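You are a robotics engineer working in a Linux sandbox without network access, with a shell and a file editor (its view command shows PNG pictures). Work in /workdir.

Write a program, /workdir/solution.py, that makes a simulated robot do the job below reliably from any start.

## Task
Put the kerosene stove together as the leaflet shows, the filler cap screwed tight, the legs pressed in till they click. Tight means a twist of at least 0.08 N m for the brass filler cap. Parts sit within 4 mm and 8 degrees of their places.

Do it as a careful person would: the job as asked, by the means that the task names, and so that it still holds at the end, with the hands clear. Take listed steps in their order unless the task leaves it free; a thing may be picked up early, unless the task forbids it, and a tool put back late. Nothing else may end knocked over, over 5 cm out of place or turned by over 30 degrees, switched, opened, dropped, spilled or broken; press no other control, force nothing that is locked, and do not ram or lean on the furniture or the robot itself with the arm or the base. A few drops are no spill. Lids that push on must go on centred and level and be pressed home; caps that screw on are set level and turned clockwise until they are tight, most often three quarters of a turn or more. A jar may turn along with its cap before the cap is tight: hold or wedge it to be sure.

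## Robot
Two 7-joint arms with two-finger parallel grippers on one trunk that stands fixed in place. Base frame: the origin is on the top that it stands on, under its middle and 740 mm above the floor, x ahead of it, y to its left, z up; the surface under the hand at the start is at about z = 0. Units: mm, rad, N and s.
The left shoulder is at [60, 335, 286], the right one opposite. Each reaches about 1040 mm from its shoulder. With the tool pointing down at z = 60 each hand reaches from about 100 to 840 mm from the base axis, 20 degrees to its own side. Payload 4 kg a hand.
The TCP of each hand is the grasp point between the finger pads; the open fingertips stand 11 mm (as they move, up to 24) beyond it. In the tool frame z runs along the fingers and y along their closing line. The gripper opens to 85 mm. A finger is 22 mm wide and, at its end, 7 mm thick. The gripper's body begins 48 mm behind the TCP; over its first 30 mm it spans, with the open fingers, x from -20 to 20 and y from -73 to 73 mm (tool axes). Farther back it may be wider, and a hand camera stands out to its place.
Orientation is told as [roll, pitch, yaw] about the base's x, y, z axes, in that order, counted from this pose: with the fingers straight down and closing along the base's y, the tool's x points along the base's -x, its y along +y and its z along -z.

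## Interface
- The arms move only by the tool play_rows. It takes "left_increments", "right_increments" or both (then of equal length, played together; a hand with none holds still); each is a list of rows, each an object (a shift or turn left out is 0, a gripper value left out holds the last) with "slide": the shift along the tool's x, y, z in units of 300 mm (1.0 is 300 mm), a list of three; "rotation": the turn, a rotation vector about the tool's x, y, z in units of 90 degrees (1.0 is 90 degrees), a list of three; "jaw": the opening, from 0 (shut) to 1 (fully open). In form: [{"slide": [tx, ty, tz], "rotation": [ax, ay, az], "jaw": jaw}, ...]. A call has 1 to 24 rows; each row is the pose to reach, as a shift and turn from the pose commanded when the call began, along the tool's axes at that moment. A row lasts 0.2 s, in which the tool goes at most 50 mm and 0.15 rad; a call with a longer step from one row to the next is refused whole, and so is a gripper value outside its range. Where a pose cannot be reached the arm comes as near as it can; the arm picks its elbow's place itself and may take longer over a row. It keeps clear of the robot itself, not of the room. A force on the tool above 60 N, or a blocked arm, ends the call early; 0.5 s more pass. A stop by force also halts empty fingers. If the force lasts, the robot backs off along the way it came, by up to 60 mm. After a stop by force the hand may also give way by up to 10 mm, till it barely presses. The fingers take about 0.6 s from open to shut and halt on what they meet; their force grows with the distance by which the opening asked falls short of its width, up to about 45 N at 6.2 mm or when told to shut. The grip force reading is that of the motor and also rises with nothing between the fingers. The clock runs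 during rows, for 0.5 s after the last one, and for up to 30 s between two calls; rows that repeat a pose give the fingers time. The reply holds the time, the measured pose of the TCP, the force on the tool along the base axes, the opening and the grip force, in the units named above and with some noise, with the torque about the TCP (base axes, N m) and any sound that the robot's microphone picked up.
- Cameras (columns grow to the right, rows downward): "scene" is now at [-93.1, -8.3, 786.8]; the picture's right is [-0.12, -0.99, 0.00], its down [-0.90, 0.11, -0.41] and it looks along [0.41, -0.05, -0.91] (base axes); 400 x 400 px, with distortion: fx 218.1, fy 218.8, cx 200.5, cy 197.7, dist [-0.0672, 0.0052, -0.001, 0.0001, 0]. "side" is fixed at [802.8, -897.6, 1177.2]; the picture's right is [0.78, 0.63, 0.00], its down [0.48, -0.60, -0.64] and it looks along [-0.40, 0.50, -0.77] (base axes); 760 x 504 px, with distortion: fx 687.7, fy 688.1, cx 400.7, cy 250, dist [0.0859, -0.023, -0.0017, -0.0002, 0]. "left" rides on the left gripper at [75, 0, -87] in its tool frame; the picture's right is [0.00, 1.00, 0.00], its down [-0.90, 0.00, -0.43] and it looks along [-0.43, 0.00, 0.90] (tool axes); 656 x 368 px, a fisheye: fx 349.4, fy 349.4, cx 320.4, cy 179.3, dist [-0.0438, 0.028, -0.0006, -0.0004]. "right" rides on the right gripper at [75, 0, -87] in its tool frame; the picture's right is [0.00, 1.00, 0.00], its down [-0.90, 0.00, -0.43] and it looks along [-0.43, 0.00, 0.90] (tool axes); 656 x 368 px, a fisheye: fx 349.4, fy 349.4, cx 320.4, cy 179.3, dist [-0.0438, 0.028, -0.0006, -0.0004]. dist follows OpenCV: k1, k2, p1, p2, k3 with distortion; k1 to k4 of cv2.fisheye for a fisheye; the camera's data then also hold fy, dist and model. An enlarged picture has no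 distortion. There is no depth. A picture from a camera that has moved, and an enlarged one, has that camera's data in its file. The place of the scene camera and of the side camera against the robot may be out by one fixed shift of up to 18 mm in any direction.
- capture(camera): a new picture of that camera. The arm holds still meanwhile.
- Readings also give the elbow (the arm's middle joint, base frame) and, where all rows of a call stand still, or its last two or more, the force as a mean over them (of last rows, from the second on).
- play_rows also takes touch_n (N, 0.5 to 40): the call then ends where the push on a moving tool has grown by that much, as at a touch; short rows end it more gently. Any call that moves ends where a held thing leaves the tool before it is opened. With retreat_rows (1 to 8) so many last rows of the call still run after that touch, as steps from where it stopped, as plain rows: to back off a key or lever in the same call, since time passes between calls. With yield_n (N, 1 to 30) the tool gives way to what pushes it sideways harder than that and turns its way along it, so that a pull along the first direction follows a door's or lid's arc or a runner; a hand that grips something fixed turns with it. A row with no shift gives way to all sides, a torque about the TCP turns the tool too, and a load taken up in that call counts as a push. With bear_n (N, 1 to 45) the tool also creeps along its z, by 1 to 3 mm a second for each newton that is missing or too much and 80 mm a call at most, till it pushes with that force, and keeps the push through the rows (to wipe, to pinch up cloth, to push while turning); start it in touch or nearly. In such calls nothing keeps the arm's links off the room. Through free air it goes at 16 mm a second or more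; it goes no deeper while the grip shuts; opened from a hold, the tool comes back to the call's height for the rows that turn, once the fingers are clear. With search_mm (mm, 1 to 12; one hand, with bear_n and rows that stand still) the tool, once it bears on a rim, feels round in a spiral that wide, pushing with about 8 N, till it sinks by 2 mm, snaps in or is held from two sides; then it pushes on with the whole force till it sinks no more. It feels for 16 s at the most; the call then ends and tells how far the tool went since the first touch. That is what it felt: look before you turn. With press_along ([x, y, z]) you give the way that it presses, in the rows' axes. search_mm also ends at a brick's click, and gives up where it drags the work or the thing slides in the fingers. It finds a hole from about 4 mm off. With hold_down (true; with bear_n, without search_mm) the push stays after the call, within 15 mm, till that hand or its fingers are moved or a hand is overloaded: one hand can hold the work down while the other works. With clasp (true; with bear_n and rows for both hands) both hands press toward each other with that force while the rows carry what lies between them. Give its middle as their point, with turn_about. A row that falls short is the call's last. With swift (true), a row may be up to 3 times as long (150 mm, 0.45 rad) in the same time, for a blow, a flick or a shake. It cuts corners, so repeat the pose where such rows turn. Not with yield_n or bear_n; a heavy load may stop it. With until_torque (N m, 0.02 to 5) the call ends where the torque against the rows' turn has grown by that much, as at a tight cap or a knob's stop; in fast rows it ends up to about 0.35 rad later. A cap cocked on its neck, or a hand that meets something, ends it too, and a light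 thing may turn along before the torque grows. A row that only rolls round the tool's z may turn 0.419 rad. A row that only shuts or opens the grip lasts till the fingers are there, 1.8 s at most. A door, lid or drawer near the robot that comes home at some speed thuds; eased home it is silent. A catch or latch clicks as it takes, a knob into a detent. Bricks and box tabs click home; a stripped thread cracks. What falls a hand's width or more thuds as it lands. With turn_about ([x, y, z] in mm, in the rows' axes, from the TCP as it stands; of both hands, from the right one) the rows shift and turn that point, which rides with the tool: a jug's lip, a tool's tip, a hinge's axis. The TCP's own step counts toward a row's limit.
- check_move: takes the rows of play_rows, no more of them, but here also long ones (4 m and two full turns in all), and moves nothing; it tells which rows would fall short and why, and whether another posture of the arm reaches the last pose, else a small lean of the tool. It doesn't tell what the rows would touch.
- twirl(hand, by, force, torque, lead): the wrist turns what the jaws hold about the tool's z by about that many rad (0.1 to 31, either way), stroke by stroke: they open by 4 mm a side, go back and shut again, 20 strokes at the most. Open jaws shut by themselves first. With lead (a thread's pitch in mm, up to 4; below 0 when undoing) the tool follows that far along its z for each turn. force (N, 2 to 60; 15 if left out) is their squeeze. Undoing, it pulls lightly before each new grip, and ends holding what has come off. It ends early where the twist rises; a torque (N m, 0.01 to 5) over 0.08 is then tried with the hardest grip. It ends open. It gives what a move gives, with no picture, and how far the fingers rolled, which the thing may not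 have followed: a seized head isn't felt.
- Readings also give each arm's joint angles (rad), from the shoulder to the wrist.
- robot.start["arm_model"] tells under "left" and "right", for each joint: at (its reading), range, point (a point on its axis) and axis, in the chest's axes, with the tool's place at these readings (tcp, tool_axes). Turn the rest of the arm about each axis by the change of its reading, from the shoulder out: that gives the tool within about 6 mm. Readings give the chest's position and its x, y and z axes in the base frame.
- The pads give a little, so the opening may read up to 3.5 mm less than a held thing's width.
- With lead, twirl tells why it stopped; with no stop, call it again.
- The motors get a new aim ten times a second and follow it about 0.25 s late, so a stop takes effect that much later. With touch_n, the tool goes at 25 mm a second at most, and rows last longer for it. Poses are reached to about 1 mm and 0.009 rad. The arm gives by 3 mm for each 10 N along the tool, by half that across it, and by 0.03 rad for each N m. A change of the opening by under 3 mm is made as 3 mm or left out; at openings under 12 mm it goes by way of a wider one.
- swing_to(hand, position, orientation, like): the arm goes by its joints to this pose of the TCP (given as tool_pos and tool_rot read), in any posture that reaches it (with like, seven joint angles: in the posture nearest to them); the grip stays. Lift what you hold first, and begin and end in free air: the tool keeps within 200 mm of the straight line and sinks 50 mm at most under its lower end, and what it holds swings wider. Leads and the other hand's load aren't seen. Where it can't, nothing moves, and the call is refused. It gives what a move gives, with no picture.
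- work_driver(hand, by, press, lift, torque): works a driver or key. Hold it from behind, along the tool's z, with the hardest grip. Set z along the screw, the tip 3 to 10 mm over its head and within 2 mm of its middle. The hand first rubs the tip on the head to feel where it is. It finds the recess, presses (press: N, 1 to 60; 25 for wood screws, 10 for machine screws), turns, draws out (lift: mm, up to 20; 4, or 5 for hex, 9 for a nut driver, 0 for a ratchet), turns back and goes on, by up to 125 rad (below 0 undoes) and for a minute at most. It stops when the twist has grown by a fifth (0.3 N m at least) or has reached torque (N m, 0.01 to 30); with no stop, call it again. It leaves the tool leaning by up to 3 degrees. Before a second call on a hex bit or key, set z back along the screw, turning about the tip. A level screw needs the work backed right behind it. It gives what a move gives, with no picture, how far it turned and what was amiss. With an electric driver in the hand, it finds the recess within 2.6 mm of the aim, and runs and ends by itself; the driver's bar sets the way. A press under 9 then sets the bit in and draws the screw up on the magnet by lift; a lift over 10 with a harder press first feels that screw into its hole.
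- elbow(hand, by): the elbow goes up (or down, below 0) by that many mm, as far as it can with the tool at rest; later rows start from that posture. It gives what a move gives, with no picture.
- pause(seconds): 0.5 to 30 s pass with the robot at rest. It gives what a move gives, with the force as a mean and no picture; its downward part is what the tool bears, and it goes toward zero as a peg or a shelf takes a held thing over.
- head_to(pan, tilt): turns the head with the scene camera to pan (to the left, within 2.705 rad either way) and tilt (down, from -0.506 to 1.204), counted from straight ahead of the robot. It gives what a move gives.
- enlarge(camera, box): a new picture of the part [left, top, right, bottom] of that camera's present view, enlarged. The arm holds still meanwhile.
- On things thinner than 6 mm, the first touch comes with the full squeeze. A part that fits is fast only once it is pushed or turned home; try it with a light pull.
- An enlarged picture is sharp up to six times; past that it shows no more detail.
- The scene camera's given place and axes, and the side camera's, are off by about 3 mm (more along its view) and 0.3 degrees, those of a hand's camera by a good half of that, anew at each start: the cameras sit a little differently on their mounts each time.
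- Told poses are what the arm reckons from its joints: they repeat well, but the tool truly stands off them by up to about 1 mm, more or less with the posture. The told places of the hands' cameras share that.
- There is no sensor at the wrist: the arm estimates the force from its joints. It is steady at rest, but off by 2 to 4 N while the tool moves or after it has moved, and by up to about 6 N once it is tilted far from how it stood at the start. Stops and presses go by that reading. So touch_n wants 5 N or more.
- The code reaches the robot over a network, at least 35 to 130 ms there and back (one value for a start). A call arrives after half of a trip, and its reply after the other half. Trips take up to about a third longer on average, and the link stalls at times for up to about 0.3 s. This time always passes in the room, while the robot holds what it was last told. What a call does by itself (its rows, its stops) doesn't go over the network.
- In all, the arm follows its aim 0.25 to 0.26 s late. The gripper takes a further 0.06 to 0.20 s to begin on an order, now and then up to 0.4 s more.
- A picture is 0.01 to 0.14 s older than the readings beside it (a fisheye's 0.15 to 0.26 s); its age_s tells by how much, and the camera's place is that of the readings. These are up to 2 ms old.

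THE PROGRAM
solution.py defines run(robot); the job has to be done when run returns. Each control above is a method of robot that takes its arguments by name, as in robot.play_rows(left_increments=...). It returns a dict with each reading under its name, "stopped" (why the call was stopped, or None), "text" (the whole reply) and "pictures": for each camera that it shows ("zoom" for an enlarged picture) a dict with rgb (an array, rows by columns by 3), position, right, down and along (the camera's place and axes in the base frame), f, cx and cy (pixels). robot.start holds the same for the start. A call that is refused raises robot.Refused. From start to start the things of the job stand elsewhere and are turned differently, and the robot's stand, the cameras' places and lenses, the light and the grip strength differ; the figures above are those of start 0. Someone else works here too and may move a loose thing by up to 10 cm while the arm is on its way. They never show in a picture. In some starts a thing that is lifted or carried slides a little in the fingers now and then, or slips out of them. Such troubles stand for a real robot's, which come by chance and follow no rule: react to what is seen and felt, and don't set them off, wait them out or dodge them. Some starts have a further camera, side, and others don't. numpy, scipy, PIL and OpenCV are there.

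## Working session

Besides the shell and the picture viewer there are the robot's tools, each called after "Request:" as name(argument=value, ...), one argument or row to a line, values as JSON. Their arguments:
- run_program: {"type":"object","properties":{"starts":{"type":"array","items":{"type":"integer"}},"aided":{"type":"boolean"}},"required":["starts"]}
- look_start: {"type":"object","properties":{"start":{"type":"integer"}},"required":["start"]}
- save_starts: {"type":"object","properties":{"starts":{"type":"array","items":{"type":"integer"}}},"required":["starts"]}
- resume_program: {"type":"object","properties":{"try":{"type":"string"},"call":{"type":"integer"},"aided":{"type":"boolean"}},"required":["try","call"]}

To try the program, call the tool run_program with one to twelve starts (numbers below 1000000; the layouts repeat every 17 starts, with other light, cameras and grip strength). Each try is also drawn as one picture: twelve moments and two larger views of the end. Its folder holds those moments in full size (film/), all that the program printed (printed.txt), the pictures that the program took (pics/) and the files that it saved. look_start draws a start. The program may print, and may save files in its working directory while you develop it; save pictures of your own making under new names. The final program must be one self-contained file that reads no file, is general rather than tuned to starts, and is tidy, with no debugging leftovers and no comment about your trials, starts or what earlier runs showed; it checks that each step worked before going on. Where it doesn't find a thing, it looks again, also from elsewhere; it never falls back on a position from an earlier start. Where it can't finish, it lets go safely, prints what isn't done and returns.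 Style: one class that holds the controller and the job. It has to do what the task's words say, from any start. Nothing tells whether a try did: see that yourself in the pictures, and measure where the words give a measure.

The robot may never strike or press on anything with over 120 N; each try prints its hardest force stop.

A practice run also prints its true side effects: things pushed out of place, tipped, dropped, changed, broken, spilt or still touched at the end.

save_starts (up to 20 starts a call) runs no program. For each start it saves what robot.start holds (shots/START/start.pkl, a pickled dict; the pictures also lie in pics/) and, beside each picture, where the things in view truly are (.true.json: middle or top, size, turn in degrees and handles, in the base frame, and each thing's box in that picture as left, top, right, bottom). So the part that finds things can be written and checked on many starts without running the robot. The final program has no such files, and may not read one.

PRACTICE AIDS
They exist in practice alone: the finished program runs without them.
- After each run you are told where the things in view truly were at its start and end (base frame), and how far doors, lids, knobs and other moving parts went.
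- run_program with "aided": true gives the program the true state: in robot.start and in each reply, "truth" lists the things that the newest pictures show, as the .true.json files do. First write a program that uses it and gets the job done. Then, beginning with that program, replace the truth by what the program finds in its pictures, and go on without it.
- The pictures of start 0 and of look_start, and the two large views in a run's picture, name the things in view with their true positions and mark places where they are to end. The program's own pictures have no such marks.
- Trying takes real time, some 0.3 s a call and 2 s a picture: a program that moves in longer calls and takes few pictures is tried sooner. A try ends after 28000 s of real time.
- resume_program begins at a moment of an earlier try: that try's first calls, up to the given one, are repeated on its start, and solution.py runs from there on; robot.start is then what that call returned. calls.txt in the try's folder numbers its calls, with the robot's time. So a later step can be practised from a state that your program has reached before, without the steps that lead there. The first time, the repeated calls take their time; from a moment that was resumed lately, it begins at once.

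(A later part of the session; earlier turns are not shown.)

```bash
cd /workdir/dev; cat src/b_vision.py src/b_vision2.py
```

```text
# ---------------------------------------------------------------- pictures

def project(view, points):
    """The pixels at which a view shows points of the base frame."""
    x, y, z = np.moveaxis((points - view.pose[:3, 3]) @ view.pose[:3, :3], -1, 0)
    if view.fisheye is None:
        scale = 1 / np.maximum(z, 1.0)
    else:
        radius = np.hypot(x, y) + 1e-9
        angle = np.arctan2(radius, z)
        scale = angle * np.polyval([*view.fisheye[::-1], 1], np.minimum(angle, 1.3) ** 2) / radius
    return np.stack([view.f * scale * x + view.centre[0], view.f * scale * y + view.centre[1]], -1)


def within(view, pixels, margin=3):
    return ((pixels >= margin) & (pixels < np.array(view.rgb.shape[1::-1]) - 1 - margin)).all(-1)


def lookup(image, pixels, layer=Ellipsis):
    column = np.clip(pixels[..., 0] + 0.5, 0, image.shape[-1] - 1).astype(int)
    row = np.clip(pixels[..., 1] + 0.5, 0, image.shape[-2] - 1).astype(int)
    return image[layer, row, column]


def pixel_size(view, point):
    return np.linalg.norm(point - view.pose[:3, 3]) / view.f


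def tones(view):
    """The picture with its shadows lifted, so that edges count alike in light and shade."""
    if "tones" not in view.cache:
        lifted = np.sqrt(view.rgb.astype(np.float32) + 6)
        view.cache["tones"] = lifted * (11 / np.median(lifted))
    return view.cache["tones"]


def edge_layers(view, shrink):
    """For eight directions, how clearly an edge runs across them at each pixel of the shrunk picture."""
    if shrink not in view.cache:
        image = cv2.GaussianBlur(tones(view), (0, 0), 0.7 * shrink)[::shrink, ::shrink]
        dx, dy = (cv2.Sobel(image, cv2.CV_32F, *order) / 8 for order in ((1, 0), (0, 1)))
        angles = np.arange(8, dtype=np.float32) * np.pi / 8
        slopes = np.stack([np.linalg.norm(dx * np.cos(a) + dy * np.sin(a), axis=2) for a in angles])
        clear = np.maximum(slopes - np.roll(slopes, 4, 0) - np.median(slopes), 0)
        view.cache[shrink] = clear / (clear + 0.35)
    return view.cache[shrink]


def visible_outline(view, thing, others, pixels_apart):
    """The points and directions, in the thing's frame, of those of its edges that a view shows."""
    eye = view.pose[:3, 3]
    spacing = pixels_apart * pixel_size(view, carried(thing.pose, thing.model.centre))
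    points, directions = outline(thing.model, carried(inverse(thing.pose), eye), spacing)
    placed = carried(thing.pose, points)
    shown = within(view, project(view, placed))
    shown[shown] = ~hidden(placed[shown], eye, [thing, *view.robot, *others])
    return points[shown], directions[shown]


def edge_normals(view, points, directions):
    pixels = project(view, points)
    along = project(view, points + 0.1 * directions) - pixels
    along /= np.linalg.norm(along, axis=-1, keepdims=True) + 1e-12
    return pixels, along[..., ::-1] * (1, -1)


def match_edges(view, thing, others, window):
    """Pair the thing's edges with the picture's.

    Gives the model's points, each one's miss in pixels, how that changes as the point moves,
    and how far the pairing can be trusted.
    """
    points, directions = visible_outline(view, thing, others, 5)
    points, directions = carried(thing.pose, points), directions @ thing.pose[:3, :3].T
    pixels, normals = edge_normals(view, points, directions)
    if "slopes" not in view.cache:
        image = cv2.GaussianBlur(tones(view), (0, 0), 0.9)
        slopes = np.stack([cv2.Sobel(image, cv2.CV_32F, *order) / 8 for order in ((1, 0), (0, 1))])
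        view.cache["slopes"] = np.moveaxis(slopes, -1, 1), np.median(np.linalg.norm(slopes, axis=-1))
    slopes, grain = view.cache["slopes"]
    steps = np.arange(-window - 0.5, window + 0.6, 0.25)
    probes = (pixels[:, None] + steps[:, None] * normals[:, None]).T[::-1]
    dx, dy = (np.stack([map_coordinates(c, probes, order=1, mode="nearest") for c in slope]) for slope in slopes)
    across = np.linalg.norm(dx * normals[:, 0] + dy * normals[:, 1], axis=0)
    along = np.linalg.norm(dy * normals[:, 0] - dx * normals[:, 1], axis=0)
    clear = np.maximum(across - 1.5 * along - grain, 0)
    clear = clear / (clear + 0.15)
    clear[1:-1] *= (across[1:-1] >= across[:-2]) & (across[1:-1] >= across[2:])
    clear[[0, -1]] = 0
    best = (clear * np.exp(-0.5 * (steps[:, None] / window) ** 2)).argmax(0)
    change = np.stack([((project(view, points + 0.1 * axis) - pixels) * normals).sum(1) for axis in (X, Y, Z)], 1)
    return points, steps[best], change / 0.1, clear[best, np.arange(len(best))]


def solve_robustly(slopes, misses, trust, offset, softness):
    """The step, in units of each parameter's spread, that best takes up the misses."""
    step = np.zeros(slopes.shape[1])
    for _ in range(6):
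        weight = 0.3 * trust / (1 + ((misses - slopes @ step) / softness) ** 2)
        normal = slopes.T @ (weight[:, None] * slopes) + np.eye(len(step))
        step = np.linalg.solve(normal, slopes.T @ (weight * misses) - offset)
    return step


def align(views, thing, others, freedom):
    """Move the thing, within the freedom's twists, to where its edges roughly meet those of the views."""
    random = np.random.default_rng(0)
    pivot, start = carried(thing.pose, thing.model.centre), thing.pose
    reach = np.max(np.linalg.norm(freedom[:, :3], axis=1) + np.linalg.norm(freedom[:, 3:], axis=1) * thing.model.size / 2)
    edges = [visible_outline(view, thing, others, 8) for view in views]
    best, spread = np.zeros((1, len(freedom))), 1.0
    while True:
        tries = best[random.integers(len(best), size=150 * len(freedom))]
        tries = np.vstack([best, tries + spread * random.uniform(-1, 1, tries.shape)])
        poses = twisted(start, tries @ freedom, pivot)
        score, finest = -0.01 * (tries ** 2).sum(1), True
        for view, (points, directions) in zip(views, edges):
            if len(points) < 8:
                continue
            sizes = np.array([spread * reach / 6, thing.model.size / 30]) / pixel_size(view, pivot)
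            shrink = int(2 ** np.floor(np.log2(np.clip(sizes.min(), 1, 8))))
            finest &= sizes[0] < 0.4
            keep = random.permutation(len(points))[:250]
            pixels, normals = edge_normals(view, carried(poses, points[keep]),
                                           directions[keep] @ np.swapaxes(poses[:, :3, :3], 1, 2))
            layer = np.round(np.arctan2(normals[..., 1], normals[..., 0]) * 8 / np.pi).astype(int) % 8
            found = lookup(edge_layers(view, shrink), pixels / shrink, layer) * within(view, pixels)
            score += found.mean(1) / len(views)
        order = np.argsort(-score)
        best, spread = tries[order[:8]], spread / 2
        if finest:
            thing.pose = poses[order[0]]
            return


def refine(views, thing, others, freedom):
    """Settle the thing on the edges near its own.  Gives the share of its edges that the views bear out."""
    pivot, offset = carried(thing.pose, thing.model.centre), np.zeros(len(freedom))
    for window in (3.0, 2.0, 1.5):
        points, misses, change, trust = map(np.concatenate, zip(*(match_edges(v, thing, others, window) for v in views)))
        if len(points) < 12:
            return 0.0
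        slopes = np.hstack([change, np.cross(points - pivot, change)]) @ freedom.T
        step = solve_robustly(slopes, misses, trust, offset, window / 3)
        thing.pose, offset = twisted(thing.pose, step @ freedom, pivot), offset + step
    return float(np.mean(trust * np.exp(-0.5 * (misses - slopes @ step) ** 2)))


def fit(views, thing, others, freedom):
    align(views, thing, others, freedom)
    return refine(views, thing, others, freedom)


def freedom_of(shifts=(), turns=()):
    """Twists for a fit: each shift and each turn is a vector as long as it may be large."""
    return np.array([[*v, 0, 0, 0] for v in shifts] + [[0, 0, 0, *v] for v in turns], float)


# ---------------------------------------------------------------- finding things

def ramp(value, zero, one):
    return np.clip((value - zero) / (one - zero), 0, 1)


def table_pixels(rgb):
    """Where a picture shows the pink table top."""
    red, green, blue = np.moveaxis(np.log(cv2.GaussianBlur(rgb, (0, 0), 1.0).astype(np.float32) + 4), -1, 0)
    return (red - green > 0.2) & (red - green < 0.7) & (green - blue < 0.7 * (red - green)) & (green > blue - 0.15) & (red > 4.2)


def colour_share(view, colours):
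    """How much each pixel has one of the named colours, judged against the table's."""
    if "colours" not in view.cache:
        logs = np.log(cv2.GaussianBlur(view.rgb, (0, 0), 0.6).astype(np.float32) + 4)
        table = table_pixels(view.rgb)
        reference = np.median(logs[table], axis=0) if table.mean() > 0.02 else np.log([180, 128, 118])
        red, green, blue = np.moveaxis(logs - reference, -1, 0)
        yellow, greenish = ramp(green - blue, 0.15, 0.3) * ramp(red - green, -0.6, -0.45), ramp(red - green, -0.45, -0.65)
        plain = ramp(red - green, -0.08, -0.18) * (1 - greenish) * ramp(green - blue, 0.4, 0.25)
        view.cache["colours"] = {
            "yellow": yellow, "green": greenish, "pale": plain * ramp(green, -0.7, -0.4),
            "dark": ramp(red, -0.4, -0.75) * (1 - greenish * ramp(green, -1.0, -0.6)) * ramp(green - blue, 0.5, 0.35),
            "steel": np.maximum(plain, ramp(red, -0.15, -0.35)) * (1 - yellow) * (1 - greenish)}
    return np.max([view.cache["colours"][name] for name in colours], axis=0)


def uncovered(view, things):
    """A mask of the pixels that show neither the robot nor one of the things."""
    mask = np.ones(view.rgb.shape[:2], np.uint8)
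    for thing in [*view.robot, *things]:
        for patch in thing.model.patches:
            points = carried(thing.pose, patch)
            points = points[(points - view.pose[:3, 3]) @ view.pose[:3, 2] > 30]
            if len(points) > 2:
                cv2.fillConvexPoly(mask, cv2.convexHull(np.clip(project(view, points), -4000, 4000).astype(np.int32)), 0)
    return cv2.erode(mask, np.ones((3, 3), np.uint8)).astype(np.float32)


def colour_match(model, poses, views, masks, shares, samples):
    """For each pose, how well the views show a model's colours on it and others around it."""
    score = np.zeros(len(poses))
    for points, weight in ((model.core, 1.0), (model.halo, -0.7)):
        placed, hits, seen = carried(poses, points[:samples]), 0.0, 0.2 * samples
        for view, share, mask in zip(views, shares, masks):
            pixels = project(view, placed)
            shown = within(view, pixels)
            hits, seen = hits + (lookup(share, pixels) * shown).sum(1), seen + (lookup(mask, pixels) * shown).sum(1)
        score += weight * hits / seen
    return score


def likely_poses(model, stance, views, masks, shares, area):
    """The few places and turns in an area where the colours best match a model in a stance."""
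    step = max(4.0, model.size / 14)
    spots = grid(area, step)
    middles, promising = spots + Z * carried(stance, model.centre)[2], np.zeros(len(spots), bool)
    reach = step + max(distance(model, model.centre[None])[0], 0)
    for view, share in zip(views, shares):
        pixels = project(view, middles)
        away = cv2.distanceTransform((share < 0.6).astype(np.uint8), cv2.DIST_L2, 3)
        promising |= within(view, pixels) & (lookup(away, pixels) * np.linalg.norm(middles - view.pose[:3, 3], axis=1) / view.f < reach)
    fold = model.fold if abs(stance[2, 2]) > 0.99 else 1
    yaws = np.arange(0, 2 * np.pi / fold, 15 * DEG) if fold else np.zeros(1)
    centred = shifted(stance, -carried(stance, model.centre) * (1, 1, 0))
    poses = (frame(spots[promising, None], turn(Z, yaws)) @ centred).reshape(-1, 4, 4)
    poses = poses[(outside(area, carried(poses, model.core[:10])) < 10).all(1)]
    for samples, keep in ((10, 2000), (60, None)):
        score = colour_match(model, poses, views, masks, shares, samples)
        order = np.argsort(-score)[:keep]
        poses, score = poses[order], score[order]
    found = []
    while len(found) < 5 and len(score) and score[0] > 0.2:
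        found.append(poses[0])
        centres = carried(poses, model.centre)
        alike = (poses[:, :3, :3] * poses[0, :3, :3]).sum((1, 2)) > 1 + 2 * np.cos(25 * DEG)
        apart = (np.linalg.norm(centres - centres[0], axis=1) > min(model.size / 2, 3 * step)) | ~alike
        poses, score = poses[apart], score[apart]
    return found


def outside(area, points):
    """How far points lie outside a convex area whose corners run anticlockwise; below zero inside."""
    sides = np.roll(area, -1, 0) - area
    normals = sides[:, ::-1] * (1, -1) / np.linalg.norm(sides, axis=1, keepdims=True)
    return (points[..., :2] @ normals.T - (area * normals).sum(1)).max(-1)


def grid(area, step):
    """Points that far apart all over an area of the table."""
    (left, front), (right, back) = area.min(0), area.max(0)
    spots = np.stack(np.meshgrid(np.arange(left, right, step), np.arange(front, back, step), 0.0), -1).reshape(-1, 3)
    return spots[outside(area, spots) < 0]


def square(middle, half):
    return middle[:2] + half * np.array([(-1, -1), (1, -1), (1, 1), (-1, 1)])


def clarity(view, points, things):
    """How well a view shows each of the points, from 0 to 1."""
    eye = view.pose[:3, 3]
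    shown = within(view, project(view, points), 15)
    shown[shown] = ~hidden(points[shown], eye, [*view.robot, *things])
    covered = np.array([gap(point, things, reach=1) < 0 for point in points])
    return np.maximum(shown * ramp(np.linalg.norm(points - eye, axis=1), 800, 550), covered)


def on_table(thing, shift, yaw):
    """The freedom of a thing that rests on a level surface."""
    round_from_above = thing.model.fold == 0 and abs(thing.pose[2, 2]) > 0.99
    return freedom_of([shift * X, shift * Y], [] if round_from_above else [yaw * Z])


def table_outline(picture):
    """The corners of the table top, from a picture of the scene camera."""
    mask = cv2.morphologyEx(table_pixels(picture["rgb"]).astype(np.uint8), cv2.MORPH_OPEN, np.ones((5, 5), np.uint8))
    _, labels, stats, _ = cv2.connectedComponentsWithStats(mask)
    sizes = stats[:, cv2.CC_STAT_AREA] * (np.arange(len(stats)) > 0)
    pixels = np.argwhere((sizes > 0.1 * sizes.max())[labels])[:, None, ::-1].astype(float)
    lens = np.array([[picture["f"], 0, picture["cx"]], [0, picture.get("fy", picture["f"]), picture["cy"]], [0, 0, 1]])
    slopes = cv2.undistortPoints(pixels, lens, picture.get("dist"))[:, 0]
    rays = slopes @ np.stack([picture["right"], picture["down"]]) + picture["along"]
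    rays = rays[rays[:, 2] < -0.3]
    points = picture["position"] - rays * picture["position"][2] / rays[:, 2:]
    corners = cv2.boxPoints(cv2.minAreaRect(points[:, :2].astype(np.float32)))
    return cv2.convexHull(corners, clockwise=False)[:, 0].astype(float)


def camera_pose(picture):
    axes = np.stack([picture["right"], picture["down"], picture["along"]], 1)
    return frame(picture["position"], Rotation.from_matrix(axes).as_matrix())


def search(sought, views, known, area, guesses=()):
    """The places in an area of the table where the views may show a thing, the likeliest first, with their merits."""
    model, found, poses = sought.model, [], list(guesses)
    masks = [uncovered(view, known) for view in views]
    shares = [colour_share(view, model.colours) * mask for view, mask in zip(views, masks)]
    for stance in sought.stances:
        poses += likely_poses(model, stance, views, masks, shares, area)
    for pose in poses:
        thing = Record(model=model, pose=pose)
        shown = np.array([core_shown(view, mask, thing) for view, mask in zip(views, masks)])
        showing, thing.shown = [view for view, row in zip(views, shown) if row.mean() > 0.25], shown.any(0).mean()
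        if thing.shown > 0.5 and showing:
            freedom = np.vstack([on_table(thing, max(4, model.size / 10), 12 * DEG), freedom_of([3 * Z])])
            thing.support = fit(showing, thing, known, freedom)
            thing.merit = thing.support * colour_match(model, thing.pose[None], views, masks, shares, 60)[0]
            thing.pose = shifted(thing.pose, Z * (pose[2, 3] - thing.pose[2, 3]))
            if gap(carried(thing.pose, model.core), [MAST, *known]) > -2:
                found.append(thing)
    return sorted(found, key=lambda thing: -thing.merit)


def colour_volume(model, views, known, centre, radius):
    """Cells in the space over a part of the table that tell how well the views bear out a model's colours there.

    A cell is near 1 where all views that can see it show those colours, near -1 where they do not,
    and lower still inside the known things.
    """
    cell, reach = max(3.0, model.size / 24), radius + model.size
    top = max(surface(thing)[:, 2].max() for thing in known) if known else 0.0
    axes = [np.arange(-reach, reach, cell) + centre[0], np.arange(-reach, reach, cell) + centre[1],
            np.arange(-model.size, top + 1.5 * model.size, cell)]
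    points = np.stack(np.meshgrid(*axes, indexing="ij"), -1).reshape(-1, 3)
    room = gaps(points, known, 0.7 * model.size)
    values = np.where(room < -cell / 2, -3.0, -1.0).astype(np.float32)
    near = (room >= -cell / 2) & (room < 0.7 * model.size) & (np.linalg.norm((points - centre)[:, :2], axis=1) < radius)
    votes, weights = 0.0, 0.7
    for view in views:
        pixels = project(view, points[near])
        shown = within(view, pixels) * lookup(uncovered(view, []), pixels)
        shown[shown > 0] = ~hidden(points[near][shown > 0], view.pose[:3, 3], known)
        share = lookup(colour_share(view, model.colours), pixels)
        votes, weights = votes + shown * (3 * share - 2), weights + shown
    values[near] = np.maximum(votes / weights, -1)
    return Record(values=values.reshape([len(axis) for axis in axes]), origin=points[0], cell=cell, points=points)


def attitudes(model):
    """Rotations that cover, some 15 degrees apart, all the ways in which a model can be turned."""
    count = 220 if model.fold == 0 else 120
    tilts, headings = np.arccos(np.linspace(1, -1, count)), np.arange(count) * np.pi * (3 - np.sqrt(5))
    rolls = np.arange(0, 2 * np.pi / model.fold, 2 * np.pi / min(model.size / 2.4, 60)) if model.fold else np.zeros(1)
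    return ((turn(Z, headings) @ turn(Y, tilts))[:, None] @ turn(Z, rolls)).reshape(-1, 3, 3)


def likely_anywhere(model, volume, count):
    """The poses, at any height and tilt, at which a model best fills the cells that have its colours."""
    values, strides = volume.values.ravel(), np.array(volume.values.strides) // volume.values.itemsize
    nearness = uniform_filter(np.maximum(volume.values, 0) ** 2, int(0.7 * model.size / volume.cell) | 1).ravel()
    spots = np.argsort(-nearness)[:30000]
    rotations, rows = attitudes(model), []
    for number, rotation in enumerate(rotations):
        core, halo = (np.round((points - model.centre) @ rotation.T / volume.cell).astype(int) @ strides
                      for points in (model.core, model.halo))
        kept = spots[np.argpartition(-values.take(spots + core[:12, None], mode="clip").sum(0), 400)[:400]]
        score = (values.take(kept + core[:, None], mode="clip").mean(0)
                 - np.maximum(values.take(kept + halo[:, None], mode="clip"), 0).mean(0))
        rows += [(score[best], kept[best], number) for best in np.argsort(-score)[:40]]
    _, spots, numbers = np.array(sorted(rows, reverse=True)).T.astype(int)
    centres, rotations, found = volume.points[spots], rotations[numbers], []
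    while len(found) < count and len(centres):
        found.append(frame(centres[0] - rotations[0] @ model.centre, rotations[0]))
        alike = (rotations * rotations[0]).sum((1, 2)) > 1 + 2 * np.cos(30 * DEG)
        if model.fold == 0:
            alike = rotations[:, :, 2] @ rotations[0, :, 2] > np.cos(25 * DEG)
        apart = (np.linalg.norm(centres - centres[0], axis=1) > 2.5 * volume.cell) | ~alike
        centres, rotations = centres[apart], rotations[apart]
    return found


def search_anywhere(model, views, known, centre, radius, guesses=()):
    """The likeliest pose of a thing that may lie on or against the known ones near a place, with its merit."""
    known = [thing for thing in known if np.linalg.norm((surface(thing) - centre)[:, :2], axis=1).min() < radius + 60]
    volume, found = colour_volume(model, views, known, centre, radius), []
    for pose in [*guesses, *likely_anywhere(model, volume, 30)]:
        thing = Record(model=model, pose=pose)
        for size in (1.0, 0.4):
            turns = 0.2 * size * thing.pose[:3, :3].T[:3 if model.fold else 2]
            support = fit(views, thing, known, freedom_of(1.3 * size * volume.cell * np.eye(3), turns))
            if support < 0.2:
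                break
        cells = (carried(thing.pose, model.core) - volume.origin) / volume.cell
        colour = np.maximum(map_coordinates(volume.values, cells.T, order=0, cval=-1), -1).mean()
        afloat = gaps(surface(thing), known, 20).min() - 3
        thing.merit = support * ramp(colour, -0.8, 0.4) * ramp(afloat, 6, 0)
        found.append(thing)
    return max(found, key=lambda thing: thing.merit)


def register(view, things, others):
    """Take up the small error in a view's pose by fitting things that are known.  Gives the fit's support."""
    seen = group(things)
    support = fit([view], seen, others, freedom_of([3 * X, 3 * Y, 2 * Z], [0.01 * Z]))
    if support > 0.25:
        view.pose = things[0].pose @ inverse(seen.pose) @ view.pose
    return support


def core_shown(view, mask, thing):
    pixels = project(view, carried(thing.pose, thing.model.core))
    return within(view, pixels) * lookup(mask, pixels)


def hand_eye(sights, others, pose):
    """The pose of a thing and the camera's shift on its mount that agree best with several views.

    Each sight is a view and the thing as fitted to that view alone.
    """
    own = freedom_of([10 * X, 10 * Y, 0.6 * Z], [0.002 * X, 0.002 * Y, 0.1 * Z])
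    mount = freedom_of([2 * X, 2 * Y, 3 * Z], [0.003 * X, 0.003 * Y, 0.003 * Z])
    equations = []
    for view, seen in sights:
        points, misses, change, trust = match_edges(view, seen, others, 2.0)
        points_now = carried(pose @ inverse(seen.pose), points)
        misses = misses + ((points - points_now) * change).sum(1)
        eye, axes = view.pose[:3, 3], view.pose[:3, :3]
        slopes = np.hstack([np.hstack([change, np.cross(points - pose[:3, 3], change)]) @ own.T,
                            -np.hstack([change @ axes, np.cross(points - eye, change) @ axes]) @ mount.T])
        equations.append((slopes, misses, trust))
    slopes, misses, trust = map(np.concatenate, zip(*equations))
    step = np.zeros(12)
    for softness in (30.0, 3.0, 0.7):
        step += solve_robustly(slopes, misses - slopes @ step, trust, step, softness)
    return twisted(pose, step[:6] @ own, pose[:3, 3]), twisted(np.eye(4), step[6:] @ mount, np.zeros(3))
```

```bash
cd /workdir/dev; cat src/c_arm.py src/d_grips.py src/e_class.py
```

```text
# ---------------------------------------------------------------- arm kinematics

def arm_geometry(model, chest):
    """An arm's joints with all its readings at zero."""
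    points, axes = np.array(model["point"] + [model["tcp"]]), np.array(model["axis"])
    tool = np.array(model["tool_axes"]).T
    for joint in reversed(range(7)):
        back = turn(axes[joint], -model["at"][joint])
        points[joint + 1:] = (points[joint + 1:] - points[joint]) @ back.T + points[joint]
        axes[joint + 1:], tool = axes[joint + 1:] @ back.T, back @ tool
    return Record(points=points + chest, axes=axes.round(), tool=tool.round(), limits=np.array(model["range"]))


def forward(arm, joints):
    """For each set of joint angles, the places of the joints and the pose of the tool."""
    joints = np.atleast_2d(joints)
    rotation, places = np.eye(3), [np.tile(arm.points[0], (len(joints), 1))]
    for joint in range(7):
        rotation = rotation @ turn(arm.axes[joint], joints[:, joint])
        places.append(places[-1] + rotation @ (arm.points[joint + 1] - arm.points[joint]))
    return np.stack(places, 1), frame(places[-1], rotation @ arm.tool)


def postures(arm, tool):
    """Joint angles that reach a tool pose, and for each set how awkward it is."""
    upper, fore, wrist = np.diff(arm.points[[1, 3, 5, 7], 2])
    aim = tool[:3, 3] - wrist * tool[:3, 2] - arm.points[1]
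    if not 240 < np.linalg.norm(aim) < upper + fore - 6:
        return np.zeros((0, 7)), np.zeros(0)
    swivel, flip, fold = (grid.ravel() for grid in np.meshgrid(np.arange(-60, 61, 15) * DEG, (1, -1), (1, -1)))
    aim = np.tile(aim, (len(swivel), 1))
    for _ in range(3):
        span = np.linalg.norm(aim, axis=1, keepdims=True)
        line, span = aim / span, np.clip(span, upper - fore + 1, upper + fore - 0.01)
        up = Z - line * line[:, 2:]
        up /= np.linalg.norm(up, axis=1, keepdims=True)
        out = np.cos(swivel)[:, None] * up + np.sin(swivel)[:, None] * np.cross(line, up)
        along = (upper ** 2 - fore ** 2 + span ** 2) / (2 * span)
        elbow = along * line + np.sqrt(upper ** 2 - along ** 2) * out
        q1, q2 = np.arctan2(flip * elbow[:, 1], flip * elbow[:, 0]), flip * np.arccos(np.clip(elbow[:, 2] / upper, -1, 1))
        shoulder = turn(Z, q1) @ turn(Y, q2)
        forearm = np.einsum("nji,nj->ni", shoulder, line * span - elbow) / fore
        q3, q4 = np.arctan2(forearm[:, 1], forearm[:, 0]), np.arccos(np.clip(forearm[:, 2], -1, 1))
        rest = np.swapaxes(shoulder @ turn(Z, q3) @ turn(Y, q4), 1, 2) @ tool[:3, :3] @ arm.tool.T
        q5, q6 = np.arctan2(fold * rest[:, 1, 2], fold * rest[:, 0, 2]), fold * np.arccos(np.clip(rest[:, 2, 2], -1, 1))
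        q7 = np.arctan2(fold * rest[:, 2, 1], -fold * rest[:, 2, 0])
        joints = np.stack([q1, q2, q3, q4, q5, q6, q7], 1) * arm.axes.sum(1)
        miss = tool[:3, 3] - forward(arm, joints)[1][:, :3, 3]
        aim = aim + miss
    room = np.minimum(joints - arm.limits[:, 0], arm.limits[:, 1] - joints).min(1)
    awkward = 2 * swivel ** 2 + 3 * np.maximum(0.4 - room, 0) + 0.4 * (np.abs(q3) + np.abs(q5)) + (fold < 0)
    good = (np.linalg.norm(miss, axis=1) < 2) & (room > 0.06)
    return joints[good], awkward[good]


def arm_balls(places):
    """The centres and radii of balls that cover an arm, from the places of its joints."""
    links = [(places[:, 0] * (1, 1, 0), places[:, 1], 6), (places[:, 1], places[:, 3], 8),
             (places[:, 3], places[:, 5], 7), (places[:, 5], places[:, 6], 4)]
    centres = np.concatenate([np.linspace(a, b, count, axis=1) for a, b, count in links], 1)
    return centres, np.repeat([52.0, 58.0, 52.0, 46.0], [count for _, _, count in links])


def arm_things(arm, joints):
    """An arm's links as things that stand in the way."""
    places = forward(arm, joints)[0][0]
    ends = [places[0] * (1, 1, 0), *places[[1, 3, 5, 6]]]
    return [Record(kind="arm", model=model, pose=frame(a, Rotation.align_vectors([b - a], [Z])[0].as_matrix()))
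            for model, a, b in zip(LINKS, ends, ends[1:])]


def tool_pose(position, yaw, lean=0.0):
    """The tool pointing down with its camera looking toward yaw, its fingers leaning that way."""
    return frame(position, turn(Z, yaw) @ turn(Y, -lean) @ DOWN)


# ---------------------------------------------------------------- grips

LEANS = (0, 15, 30, 45, 60, 70, 80, 90)
BEYOND = (105, 120, 135, 150, 165, 180)


def both_ways(leans):
    return sorted({side * lean * DEG for lean in leans for side in (1, -1)})


def pinch(at, width, spare, yaw=0.0, leans=LEANS, past=7.0, rise=5.0, cost=0.0):
    """Grips on a point of a part that is so wide there, with the fingertips reaching past it.

    spare is by how much the fingers open beyond that width to come and go.  As they lean,
    their hold rises along the part.
    """
    return [Record(tool=tool_pose(np.array(at) + rise * abs(np.sin(lean)) * Z, yaw, lean)
                   @ frame((0, 0, past - finger_reach(width))), width=width, spare=spare, cost=cost)
            for lean in both_ways(leans)]


def nip(at, width, spare, bite, yaw=0.0, leans=(70, 80, 90), cost=1.0):
    """Grips on a slim part that lies on its side: a corner of the fingers reaches bite past its axis."""
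    grips = []
    for lean in both_ways(leans):
        sine, cosine = abs(np.sin(lean)), np.cos(lean) + 1e-9
        corner = (bite * np.sign(lean), 0, (min(bite * sine / cosine, 22 * sine) - bite * cosine / sine) / 2)
        tool = tool_pose(at + turn(Z, yaw) @ corner, yaw, lean) @ frame((11 * np.sign(lean), 0, -finger_reach(width)))
        grips.append(Record(tool=tool, width=width, spare=spare, cost=cost + 2 * cosine))
    return grips


def endwise(length, bite):
    """A grip on the two ends of a slim part that lies on its side."""
    tool = frame(length / 2 * Z, turn(X, np.pi / 2)) @ frame((0, 0, bite - finger_reach(length)))
    return [Record(tool=tool, width=length, spare=10, cost=4.0)]


GRIPS = {
    "cap": pinch((0, 0, 12), 26.8, 12) + pinch((0, 0, 7), 26.8, 12, leans=(45, 90) + BEYOND, past=3, rise=0, cost=1),
    "wick": (pinch((0, 0, 50), 7.8, 9) + nip((0, 0, 52), 7.8, 9, 2.9) + nip((0, 0, 29), 7.8, 9, 2.9)
             + pinch((0, 0, 29), 7.8, 9, leans=LEANS[4:], past=5, rise=0, cost=1) + endwise(58, 2.9)),
    "narrow tube": pinch((0, 0, 62), 48.2, 14) + pinch((0, 22.3, 75), 6, 9, leans=LEANS[:3], cost=3),
    "spreader": pinch((0, 0, 18), 16, 12) + pinch((0, 0, 10), 50, 12, leans=LEANS + BEYOND, rise=0, cost=2),
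    "wide tube": [grip for side in (1, -1) for grip in pinch((0, 44.3 * side, 83), 5.5, 8, leans=LEANS[:2])
                  + pinch((0, 43.3 * side, 80), 7.5, 12, leans=LEANS[2:5], rise=0, cost=1)],
    "leg": pinch((0, 0, 91), 13, 9) + [grip for z in (105, 75, 45) for grip in nip((0, 0, z), 13, 9, 5.8, leans=LEANS[3:])],
    "ring": [grip for angle in np.array([0, 30, 60, 90]) * DEG for side in (-90, 90)
             for grip in pinch(polar(71.4, angle, 8.2), 41.2, 12, angle + side * DEG, LEANS[:4])],
    "rest": [grip for yaw in (0, np.pi) for grip in pinch((-3, 0, 20), 8.9, 10, yaw)
             + pinch((0, 0, 14), 8.9, 10, yaw, LEANS[3:] + BEYOND, past=2, rise=0, cost=2)
             + nip((-10.5, 0, 26.5), 43, 10, 3.5, yaw + np.pi / 2, LEANS[3:], cost=2)
             + nip((-10.5, 0, 26.5), 43, 10, 9, yaw + np.pi / 2, LEANS[2:], cost=2)],
}
TURNING_GRIP = pinch((0, 0, 13), 26.8, 10, leans=(0,))[0]
PRESSING_GRIP = pinch((0, 0, 134.5), 7.6, 12, leans=(0,))[0]


# ---------------------------------------------------------------- the job

class StoveBuilder:
    """Drives both arms to put the stove together."""

    def __init__(self, robot):
        self.robot, self.now = robot, robot.start
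        self.arms = {hand: arm_geometry(self.now["arm_model"][hand], self.now["chest position"]) for hand in HANDS}
        self.lenses = {hand: self.now["pictures"][hand] for hand in HANDS}
        self.mounts = {hand: inverse(self.tool(hand)) @ camera_pose(self.lenses[hand]) for hand in HANDS}
        self.corrections = {hand: np.eye(4) for hand in HANDS}
        self.calibrated = set()
        self.table = table_outline(self.now["pictures"]["scene"])
        self.tank, self.things, self.lost = new_thing("tank"), [], []
        self.held, self.way_out = dict.fromkeys(HANDS), dict.fromkeys(HANDS, Z)
        self.steps = [Record(kind=kind, base=base, place=place, depth=depth, part=None, done=False, tries=0)
                      for kind, base, place, depth in STEPS]
        self.floor, self.moved, self.snapped = 0.0, True, False

    # ------------------------------------------------------------ readings and moves

    def call(self, control, **arguments):
        try:
            return getattr(self.robot, control)(**arguments)
        except self.robot.Refused as refusal:
            raise RuntimeError(f"{control} was refused: {refusal}") from refusal

    def act(self, control, **arguments):
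        """Call a control that moves something, keep its readings, and see that no load has slipped out."""
        self.now = self.call(control, **arguments)
        self.moved = control != "pause"
        self.snapped |= "snap" in self.now["text"]
        for hand, part in self.held.items():
            if part:
                part.pose = self.tool(hand) @ part.in_hand
                if self.opening(hand) < 0.4 * part.grip.width:
                    self.held[hand] = None
                    self.lose(part)
                    raise RuntimeError(f"the {part.kind} slipped out of the {hand} hand")
        return self.now

    def attempt(self, step, *arguments):
        """Whether a step works."""
        try:
            step(*arguments)
        except RuntimeError as trouble:
            print(trouble)
            return False
        return True

    def tool(self, hand):
        rotation = Rotation.from_euler("xyz", self.now[hand + "_tool_rot"]).as_matrix() @ DOWN
        return frame(self.now[hand + "_tool_pos"], rotation)

    def joints(self, hand):
        return np.array(self.now[hand + "_joint angles"])

    def opening(self, hand):
        return self.now[hand + "_gripper_width"]

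    def rows(self, hand, goal, step):
        """Rows that take the tool straight to a pose, with steps of at most that many mm."""
        move = inverse(self.tool(hand)) @ goal
        rotation = Rotation.from_matrix(move[:3, :3]).as_rotvec()
        count = int(min(24, max(np.linalg.norm(move[:3, 3]) / step, np.linalg.norm(rotation) / 0.12) + 1))
        return [{"slide": (move[:3, 3] * part / 300).tolist(), "rotation": (rotation * part / (np.pi / 2)).tolist()}
                for part in np.arange(1, count + 1) / count]

    def line(self, hand, goal, step=30.0, **options):
        """Move straight to a pose.  Gives why the move was stopped, or None."""
        return self.act("play_rows", **{hand + "_increments": self.rows(hand, goal, step)}, **options)["stopped"]

    def reach(self, hand, goal, tolerance=2.0, point=(0, 0, 0)):
        """Move straight to a pose through free air, and correct till a point of the tool frame is there."""
        for _ in range(4):
            tool = self.tool(hand)
            miss = carried(goal, point) - carried(tool, point)
            askew = Rotation.from_matrix(goal[:3, :3] @ tool[:3, :3].T).magnitude() > 0.013
            if not askew and np.linalg.norm(miss * (1, 1, 0.4)) < tolerance:
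                return
            stopped = self.line(hand, goal if askew else shifted(tool, miss * (1 if np.abs(miss).max() > 1.2 else 0.7)))
            if stopped:
                raise RuntimeError(f"the {hand} hand was stopped: {stopped}")
        if np.linalg.norm(self.tool(hand)[:3, 3] - goal[:3, 3]) > 4:
            raise RuntimeError(f"the {hand} hand fell short")

    def push(self, hand, shift, step, touch):
        """Go straight by a shift until the force has grown by touch.  Gives how many mm were left."""
        goal = shifted(self.tool(hand), shift)
        self.line(hand, goal, step, touch_n=touch)
        return (goal - self.tool(hand))[:3, 3] @ unit(shift)

    def roll(self, hand, angle, step, lead=0.0):
        """Turn the tool about its z, following a thread of that lead."""
        angles = np.linspace(0, angle, int(abs(angle) / step) + 2)[1:]
        rows = [{"slide": [0, 0, lead * a / (2 * np.pi) / 300], "rotation": [0, 0, a / (np.pi / 2)]} for a in angles.tolist()]
        if self.act("play_rows", **{hand + "_increments": rows})["stopped"]:
            raise RuntimeError(f"the {hand} hand was stopped: {self.now['stopped']}")

    def set_jaw(self, hand, opening):
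        self.act("play_rows", **{hand + "_increments": [{"jaw": float(np.clip(opening / 85, 0, 1))}] * 2})

    # ------------------------------------------------------------ paths

    def body(self, hand):
        """An arm's links and its gripper as things."""
        gripper = Record(kind="hand", model=hand_model(round(self.opening(hand))), pose=self.tool(hand))
        return arm_things(self.arms[hand], self.joints(hand)) + [gripper]

    def standing(self, *but):
        """The things that are in no hand, but for those named."""
        return [thing for thing in self.things if not any(thing is other for other in (*but, *self.held.values()))]

    def of_kind(self, kind):
        return [thing for thing in self.things if thing.kind == kind]

    def stove(self, *but):
        """The tank and the parts that are on it, but for those named."""
        return [self.tank] + [thing for thing in self.standing(self.tank, *but) if thing.fitted]

    def room(self, hand, joints, obstacles, floor=0.0):
        """The least distance from an arm with its load, in each of the postures, to the obstacles."""
        places, tools = forward(self.arms[hand], joints)
        points = hand_model(round(self.opening(hand))).skin[::5]
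        if self.held[hand]:
            points = np.vstack([points, carried(self.held[hand].in_hand, self.held[hand].model.skin[::5])])
        points = carried(tools, points)
        balls, radii = arm_balls(places)
        own_base = self.body(hand)[:1]
        return min(gap(points, [MAST, *own_base, *obstacles]), gap(balls[:, 6:], [MAST, *obstacles], radii[6:]),
                   points[..., 2].min() - floor, 110 - outside(self.table, points).max())

    def posture(self, hand, tool, near):
        """The handiest joint angles for a tool pose when coming from others, and their cost."""
        joints, awkward = postures(self.arms[hand], tool)
        if not len(joints):
            return None, np.inf
        cost = awkward + np.abs(joints - near) @ (0.2, 0.2, 0.2, 0.2, 0.2, 0.2, 0.1)
        return joints[cost.argmin()], cost.min()

    def sweep(self, hand, first, last):
        """The postures that a swing goes through."""
        return np.linspace(first, last, int(np.abs(last - first) @ (25, 25, 15, 20, 12, 12, 6)) + 2)

    def route(self, hand, goal, obstacles):
        """A free way to a tool pose: the pose to rise to first, and the postures to swing through."""
< truncated lines 283-322 >
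...lf, hand, route, goal):
        risen, paths = route
        self.reach(hand, risen, 5.0)
        for path in paths:
            legs = int(np.abs(path[-1] - path[0])[:6].max() / 1.1) + 1
            for joints in np.linspace(path[0], path[-1], legs + 1)[1:]:
                tool = forward(self.arms[hand], joints)[1][0]
                angles = Rotation.from_matrix(tool[:3, :3] @ DOWN).as_euler("xyz")
                self.act("swing_to", hand=hand, position=tool[:3, 3].tolist(), orientation=angles.tolist(), like=joints.tolist())
                if self.now["stopped"]:
                    raise RuntimeError(f"the {hand} hand was stopped: {self.now['stopped']}")
        self.reach(hand, goal, 3.0)

    def park(self, hand, *busy):
        """Take an arm up and away from the stove and from the poses that the other one needs."""
        other, shoulder = HANDS[hand == "left"], self.arms[hand].points[1]
        avoided = np.array([pose[:3, 3] for pose in busy] + [thing.pose[:3, 3] for thing in self.of_kind("tank")])
        choices = []
        for bearing in np.arange(-15, 106, 15) * DEG * np.sign(shoulder[1]):
            for radius in (260, 340):
                place = shoulder + polar(radius, bearing, 105)
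                apart = np.linalg.norm((avoided - place)[:, :2], axis=1).min(initial=420)
                for yaw in np.arange(0, 360, 45) * DEG:
                    tool = tool_pose(place, yaw)
                    choices.append((self.posture(hand, tool, self.joints(hand))[1] - apart / 60, len(choices), tool))
        for cost, _, tool in sorted(choices)[:40]:
            route = np.isfinite(cost) and self.route(hand, tool, self.standing() + self.body(other))
            if route:
                return self.follow(hand, route, tool)
        raise RuntimeError(f"the {hand} arm cannot get out of the way")

    def take_turn(self, hand, *busy):
        """See that the other arm leaves this one room at the stove and at the poses."""
        other = HANDS[hand == "left"]
        tool = self.tool(other)
        places = [pose[:3, 3] for pose in busy] + [thing.pose[:3, 3] for thing in self.of_kind("tank")]
        if tool[2, 3] < 330 or any(np.linalg.norm((place - tool[:3, 3])[:2]) < 300 for place in places):
            self.park(other, *busy)

    # ------------------------------------------------------------ looking

    def eye(self, hand, tool):
        return tool @ self.mounts[hand] @ self.corrections[hand]

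    def view(self, hand, points=None):
        """A picture of a hand's camera: all of it, or enlarged around some points."""
        if self.moved:
            self.act("pause", seconds=0.5)
        if points is None:
            picture, scale = self.call("capture", camera=hand)["pictures"][hand], 1.0
        else:
            picture = self.call("enlarge", camera=hand, box=self.window(hand, points))["pictures"]["zoom"]
            scale = min(1.0, np.linalg.norm(points.mean(0) - picture["position"]) / picture["f"] / FINEST)
        robot = [MAST, *self.body(HANDS[hand == "left"]), *[self.body(hand)[k] for k in (0, 1, 4)]]
        return Record(rgb=cv2.resize(picture["rgb"], None, fx=scale, fy=scale, interpolation=cv2.INTER_AREA),
                      pose=camera_pose(picture) @ self.corrections[hand], f=picture["f"] * scale,
                      centre=(picture["cx"] * scale - 0.5, picture["cy"] * scale - 0.5), robot=robot, cache={},
                      fisheye=picture["dist"] if picture.get("model") == "fisheye" else None)

    def window(self, hand, points):
        """The box of a hand camera's picture that holds the points."""
        lens = self.lenses[hand]
        whole = Record(pose=self.eye(hand, self.tool(hand)), f=lens["f"], centre=(lens["cx"], lens["cy"]), fisheye=lens["dist"])
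        pixels, size = project(whole, points), np.array(lens["rgb"].shape[1::-1])
        low, high = np.clip(pixels.min(0), 0, size), np.clip(pixels.max(0), 0, size)
        half = np.minimum(max((high - low).max() / 2 + 6, 50), size / 2)
        middle = np.clip((low + high) / 2, half, size - half)
        return [int(value) for value in (*(middle - half), *(middle + half))]

    def around(self, thing, margin):
        """Points that span a thing and a margin around it."""
        return np.vstack([surface(thing)[::3] + margin * way for way in (X, -X, Y, -Y)])

    def vantage(self, target, spot, hands=HANDS, sides=()):
        """The hand and tool pose that best bring a target, in plain sight, to a spot of the tool frame.

        It is seen from above, or from one of the directions given as sides.
        """
        choices = []
        for hand in hands:
            for lean in np.array([0, -20, 20, -40, 40]) * DEG:
                for yaw in np.arange(0, 360, 30) * DEG:
                    tool = tool_pose(target, yaw, lean) @ frame(-np.array(spot))
                    joints, cost = self.posture(hand, tool, self.joints(hand))
                    if joints is not None:
                        sight = self.eye(hand, tool)[:3, 3] - target
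                        cost += min((8 * angle_between(sight, side) for side in sides), default=2 * angle_between(sight, Z))
                        cost += np.linalg.norm(target - self.arms[hand].points[1]) / 150
                        choices.append((cost, len(choices), hand, tool, joints))
        probes = target + np.array([(0, 0, 0), (12, 0, 0), (-12, 0, 0), (0, 12, 0), (0, -12, 0)])
        blockers = [MAST, *self.standing(), *(self.body(side)[0] for side in HANDS)]
        for _, _, hand, tool, joints in sorted(choices):
            if self.room(hand, joints, self.standing(), self.floor) > 25 and \
                    hidden(probes, self.eye(hand, tool)[:3, 3], blockers).mean() < 0.5:
                return hand, tool
        raise RuntimeError("a place cannot be looked at")

    def look_from(self, sides, target, distance, points):
        """An enlarged picture of some points, taken that far from a target and from one of the sides."""
        hand, tool = self.vantage(target, (0, 0, distance), sides=sides)
        self.take_turn(hand, tool, frame(target))
        self.travel(hand, tool)
        return self.view(hand, points)

    # ------------------------------------------------------------ finding things

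    def find(self, wanted, near=None, looks=20):
        """Look over the table from high up, from a place outward, till the wanted groups of things are found.

        Gives those that are still missing.
        """
        spots, views, missing = grid(self.table, 50) + 15 * Z, [], list(wanted)
        interest = np.ones(len(spots))
        if near is not None:
            interest = 0.02 + np.exp(-((spots - near)[:, :2] ** 2).sum(1) / 120 ** 2)
        closeness = np.exp(-((spots[:, None] - spots) ** 2).sum(2) / (200 if near is None else 90) ** 2)
        self.floor = 285.0
        while missing and looks:
            unseen = interest * np.prod([1 - 0.9 * clarity(view, spots, self.things) for view in views], axis=0)
            best = (closeness @ unseen).argmax()
            interest, looks = interest * (1 - 0.6 * closeness[best]), looks - 1
            self.attempt(self.scan, spots[best], views, missing)
        self.floor = 0.0
        return missing

    def scan(self, target, views, missing):
        """Look at a part of the table, and take what shows there off the list of missing groups."""
        hand, tool = self.vantage(target, (-90, 0, 345))
        self.travel(hand, tool)
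        views.append(self.view(hand))
        for sought in list(missing):
            seen = self.spot(hand, sought, views)
            if seen:
                self.admit(sought, seen.pose)
                missing[:] = [other for other in missing if other is not sought]

    def spot(self, hand, sought, views):
        """Where the last view shows a thing, if an enlarged picture bears it out."""
        if sought.kind == "leaflet":
            return next((seen for seen in search(sought, views, self.things, self.table)[:1]
                         if seen.merit > SURE and seen.shown > 0.8), None)
        for guess in search(sought, views[-1:], self.things, self.table)[:2]:
            if guess.merit > SURE / 3 and guess.shown > 0.6:
                closer = self.view(hand, self.around(guess, 25))
                area = square(middle(guess), guess.model.size * 0.7 + 15)
                for seen in search(sought, [closer], self.things, area, [guess.pose])[:1]:
                    if seen.merit > SURE and seen.shown > 0.6:
                        return seen
        return None

    def admit(self, found, pose):
        """Note a group of things as being at a pose."""
        found.pose, self.things = pose, self.standing(*found.members) + found.members
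        for member, place in zip(found.members, found.places):
            member.pose = pose @ place
            if member.kind in REVERSIBLE and member.pose[2, 2] < -0.1:
                member.pose = upended(member)

    def examine(self, found):
        """Look at a group on the table from its broad side, to tell which way round it is.  Gives whether it is there."""
        centre, size = middle(found), found.model.size
        across = np.append(np.linalg.eigh(np.cov(surface(found)[:, :2].T))[1][:, 0], 0)
        sides = [Z + 0.8 * across, Z - 0.8 * across] if size < 150 else [Z]
        view = self.look_from(sides, crown(found), 140 + size / 3, self.around(found, 25))
        guesses = [twisted(found.pose, np.array([0, 0, 0, 0, 0, yaw]), centre) for yaw in np.arange(0, 360, 60) * DEG]
        sights = [seen for seen in search(found, [view], self.standing(*found.members), square(centre, 0.7 * size + 15), guesses)
                  if seen.merit > SURE and np.linalg.norm(middle(seen) - centre) < 10 + size / 6]
        if sights:
            self.admit(found, max((seen for seen in sights if seen.merit > 0.7 * sights[0].merit),
                                  key=lambda seen: seen.support).pose)
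        return bool(sights)

    def hunt(self, sought, near):
        """Look from all round for a part that may lie on or against others near a place.  Gives whether it is there."""
        if np.linalg.norm((near - middle(self.tank))[:2]) < 125:
            near = (near + 2 * middle(self.tank)) / 3
        radius = 115 + sought.model.size / 4
        around = [thing for thing in self.things if thing.kind != "leaflet"
                  and np.linalg.norm((middle(thing) - near)[:2]) < radius + 30]
        target = np.append(near[:2], max([crown(thing)[2] for thing in around], default=20))
        points = np.array([near * (1, 1, 0) + polar(radius, angle, z) for angle in range(7) for z in (0, target[2] + 20)])
        views = [self.look_from([polar(0.7, angle, 1)], target, 200, points) for angle in np.array([45, 135, 225, 315]) * DEG]
        for view in views if around else ():
            register(view, around, self.standing(*around))
        seen = search_anywhere(sought.model, views, self.things, near, radius, sought.guesses)
        if seen.merit > SURE:
            self.admit(sought, seen.pose)
            sought.members[0].strayed = True
        return seen.merit > SURE

    def lose(self, part):
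        """Note that a part has to be looked for."""
        sought = group([part], STANCES[part.kind])
        sought.guesses = [part.pose, part.origin] if hasattr(part, "origin") else [part.pose]
        self.lost.append(sought)
        part.fitted, part.strayed, part.block = False, False, None
        for step in self.steps:
            if step.part is part:
                step.part, step.done = None, False

    def doubt(self, thing):
        """Give up on a thing's place: first together with all that it stands on, the next time by itself."""
        if thing is self.tank or (thing.fitted and not thing.doubted):
            self.lost.append(group(self.stove()))
        elif thing.block and not thing.doubted:
            self.lost.append(group([thing.block] + [pin for pin in self.things if pin.block is thing.block]))
        else:
            self.lose(thing)
        thing.doubted = True
        raise RuntimeError(f"the {thing.kind} is not where it was")

    def retrieve(self, sought):
        """Find a lost group again: near its last place, then all over the table and on the stove."""
        for looks, near in ((2, middle(sought)), (20, middle(self.tank))):
            self.things = self.standing(*sought.members)
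            if not self.find([sought], middle(sought), looks):
                if self.examine(sought):
                    return
                self.things, near = self.standing(*sought.members), middle(sought)
            if hasattr(sought, "guesses") and self.hunt(sought, near):
                return
        raise RuntimeError(f"the {sought.kind} cannot be found")

    def survey(self):
        """Find the tank, the leaflet and all the parts."""
        for hand in HANDS:
            self.set_jaw(hand, 85)
            self.line(hand, shifted(self.tool(hand), Z * max(0, 370 - self.tool(hand)[2, 3])))
        singles = [group([new_thing(kind)]) for kind in ("wide tube", "narrow tube", "spreader", "cap", "rest", "rest", "rest")]
        tank = group([self.tank])
        missing = self.find([tank, group([new_thing("leaflet")]), group([new_thing("ring")]), stand("leg"), stand("wick"), *singles])
        if any(sought.kind in ("tank", "leaflet") for sought in missing):
            raise RuntimeError("the tank or the leaflet cannot be found")
        missing += [found for found in [*singles[-3:], tank] if not any(found is m for m in missing) and not self.examine(found)]
        for sought in missing:
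            if sought.kind in STANCES:
                self.lose(sought.members[0])
            else:
                self.lost.append(sought)

    def calibrate(self, hand):
        """Find how a camera truly sits on its hand, by turning it above the tank."""
        tank, sights = self.tank, []
        _, tool = self.vantage(crown(tank), (0, 0, 190), [hand])
        self.take_turn(hand, tool)
        self.travel(hand, tool)
        wrist, others = self.joints(hand), self.standing(tank)
        for last in sorted((-2.0, 0.0, 2.0), key=lambda angle: -angle * np.sign(wrist[6])):
            joints = np.append(wrist[:6], last + 0.5 * np.sign(wrist[6]))
            self.travel(hand, forward(self.arms[hand], joints)[1][0])
            view = self.view(hand, carried(tank.pose, [polar(98, angle, 60) for angle in np.arange(0, 6.3, 0.4)]))
            seen = Record(model=tank.model, pose=tank.pose)
            if fit([view], seen, others, freedom_of([7 * X, 7 * Y, 4 * Z], [2 * DEG * Z])) > 0.3:
                sights.append((view, seen))
        if len(sights) < 3:
            self.doubt(tank)
        tank.pose, change = hand_eye(sights, others, shifted(sights[-1][1].pose, -Z * sights[-1][1].pose[2, 3]))
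        self.corrections[hand] = self.corrections[hand] @ change
        self.calibrated.add(hand)
```

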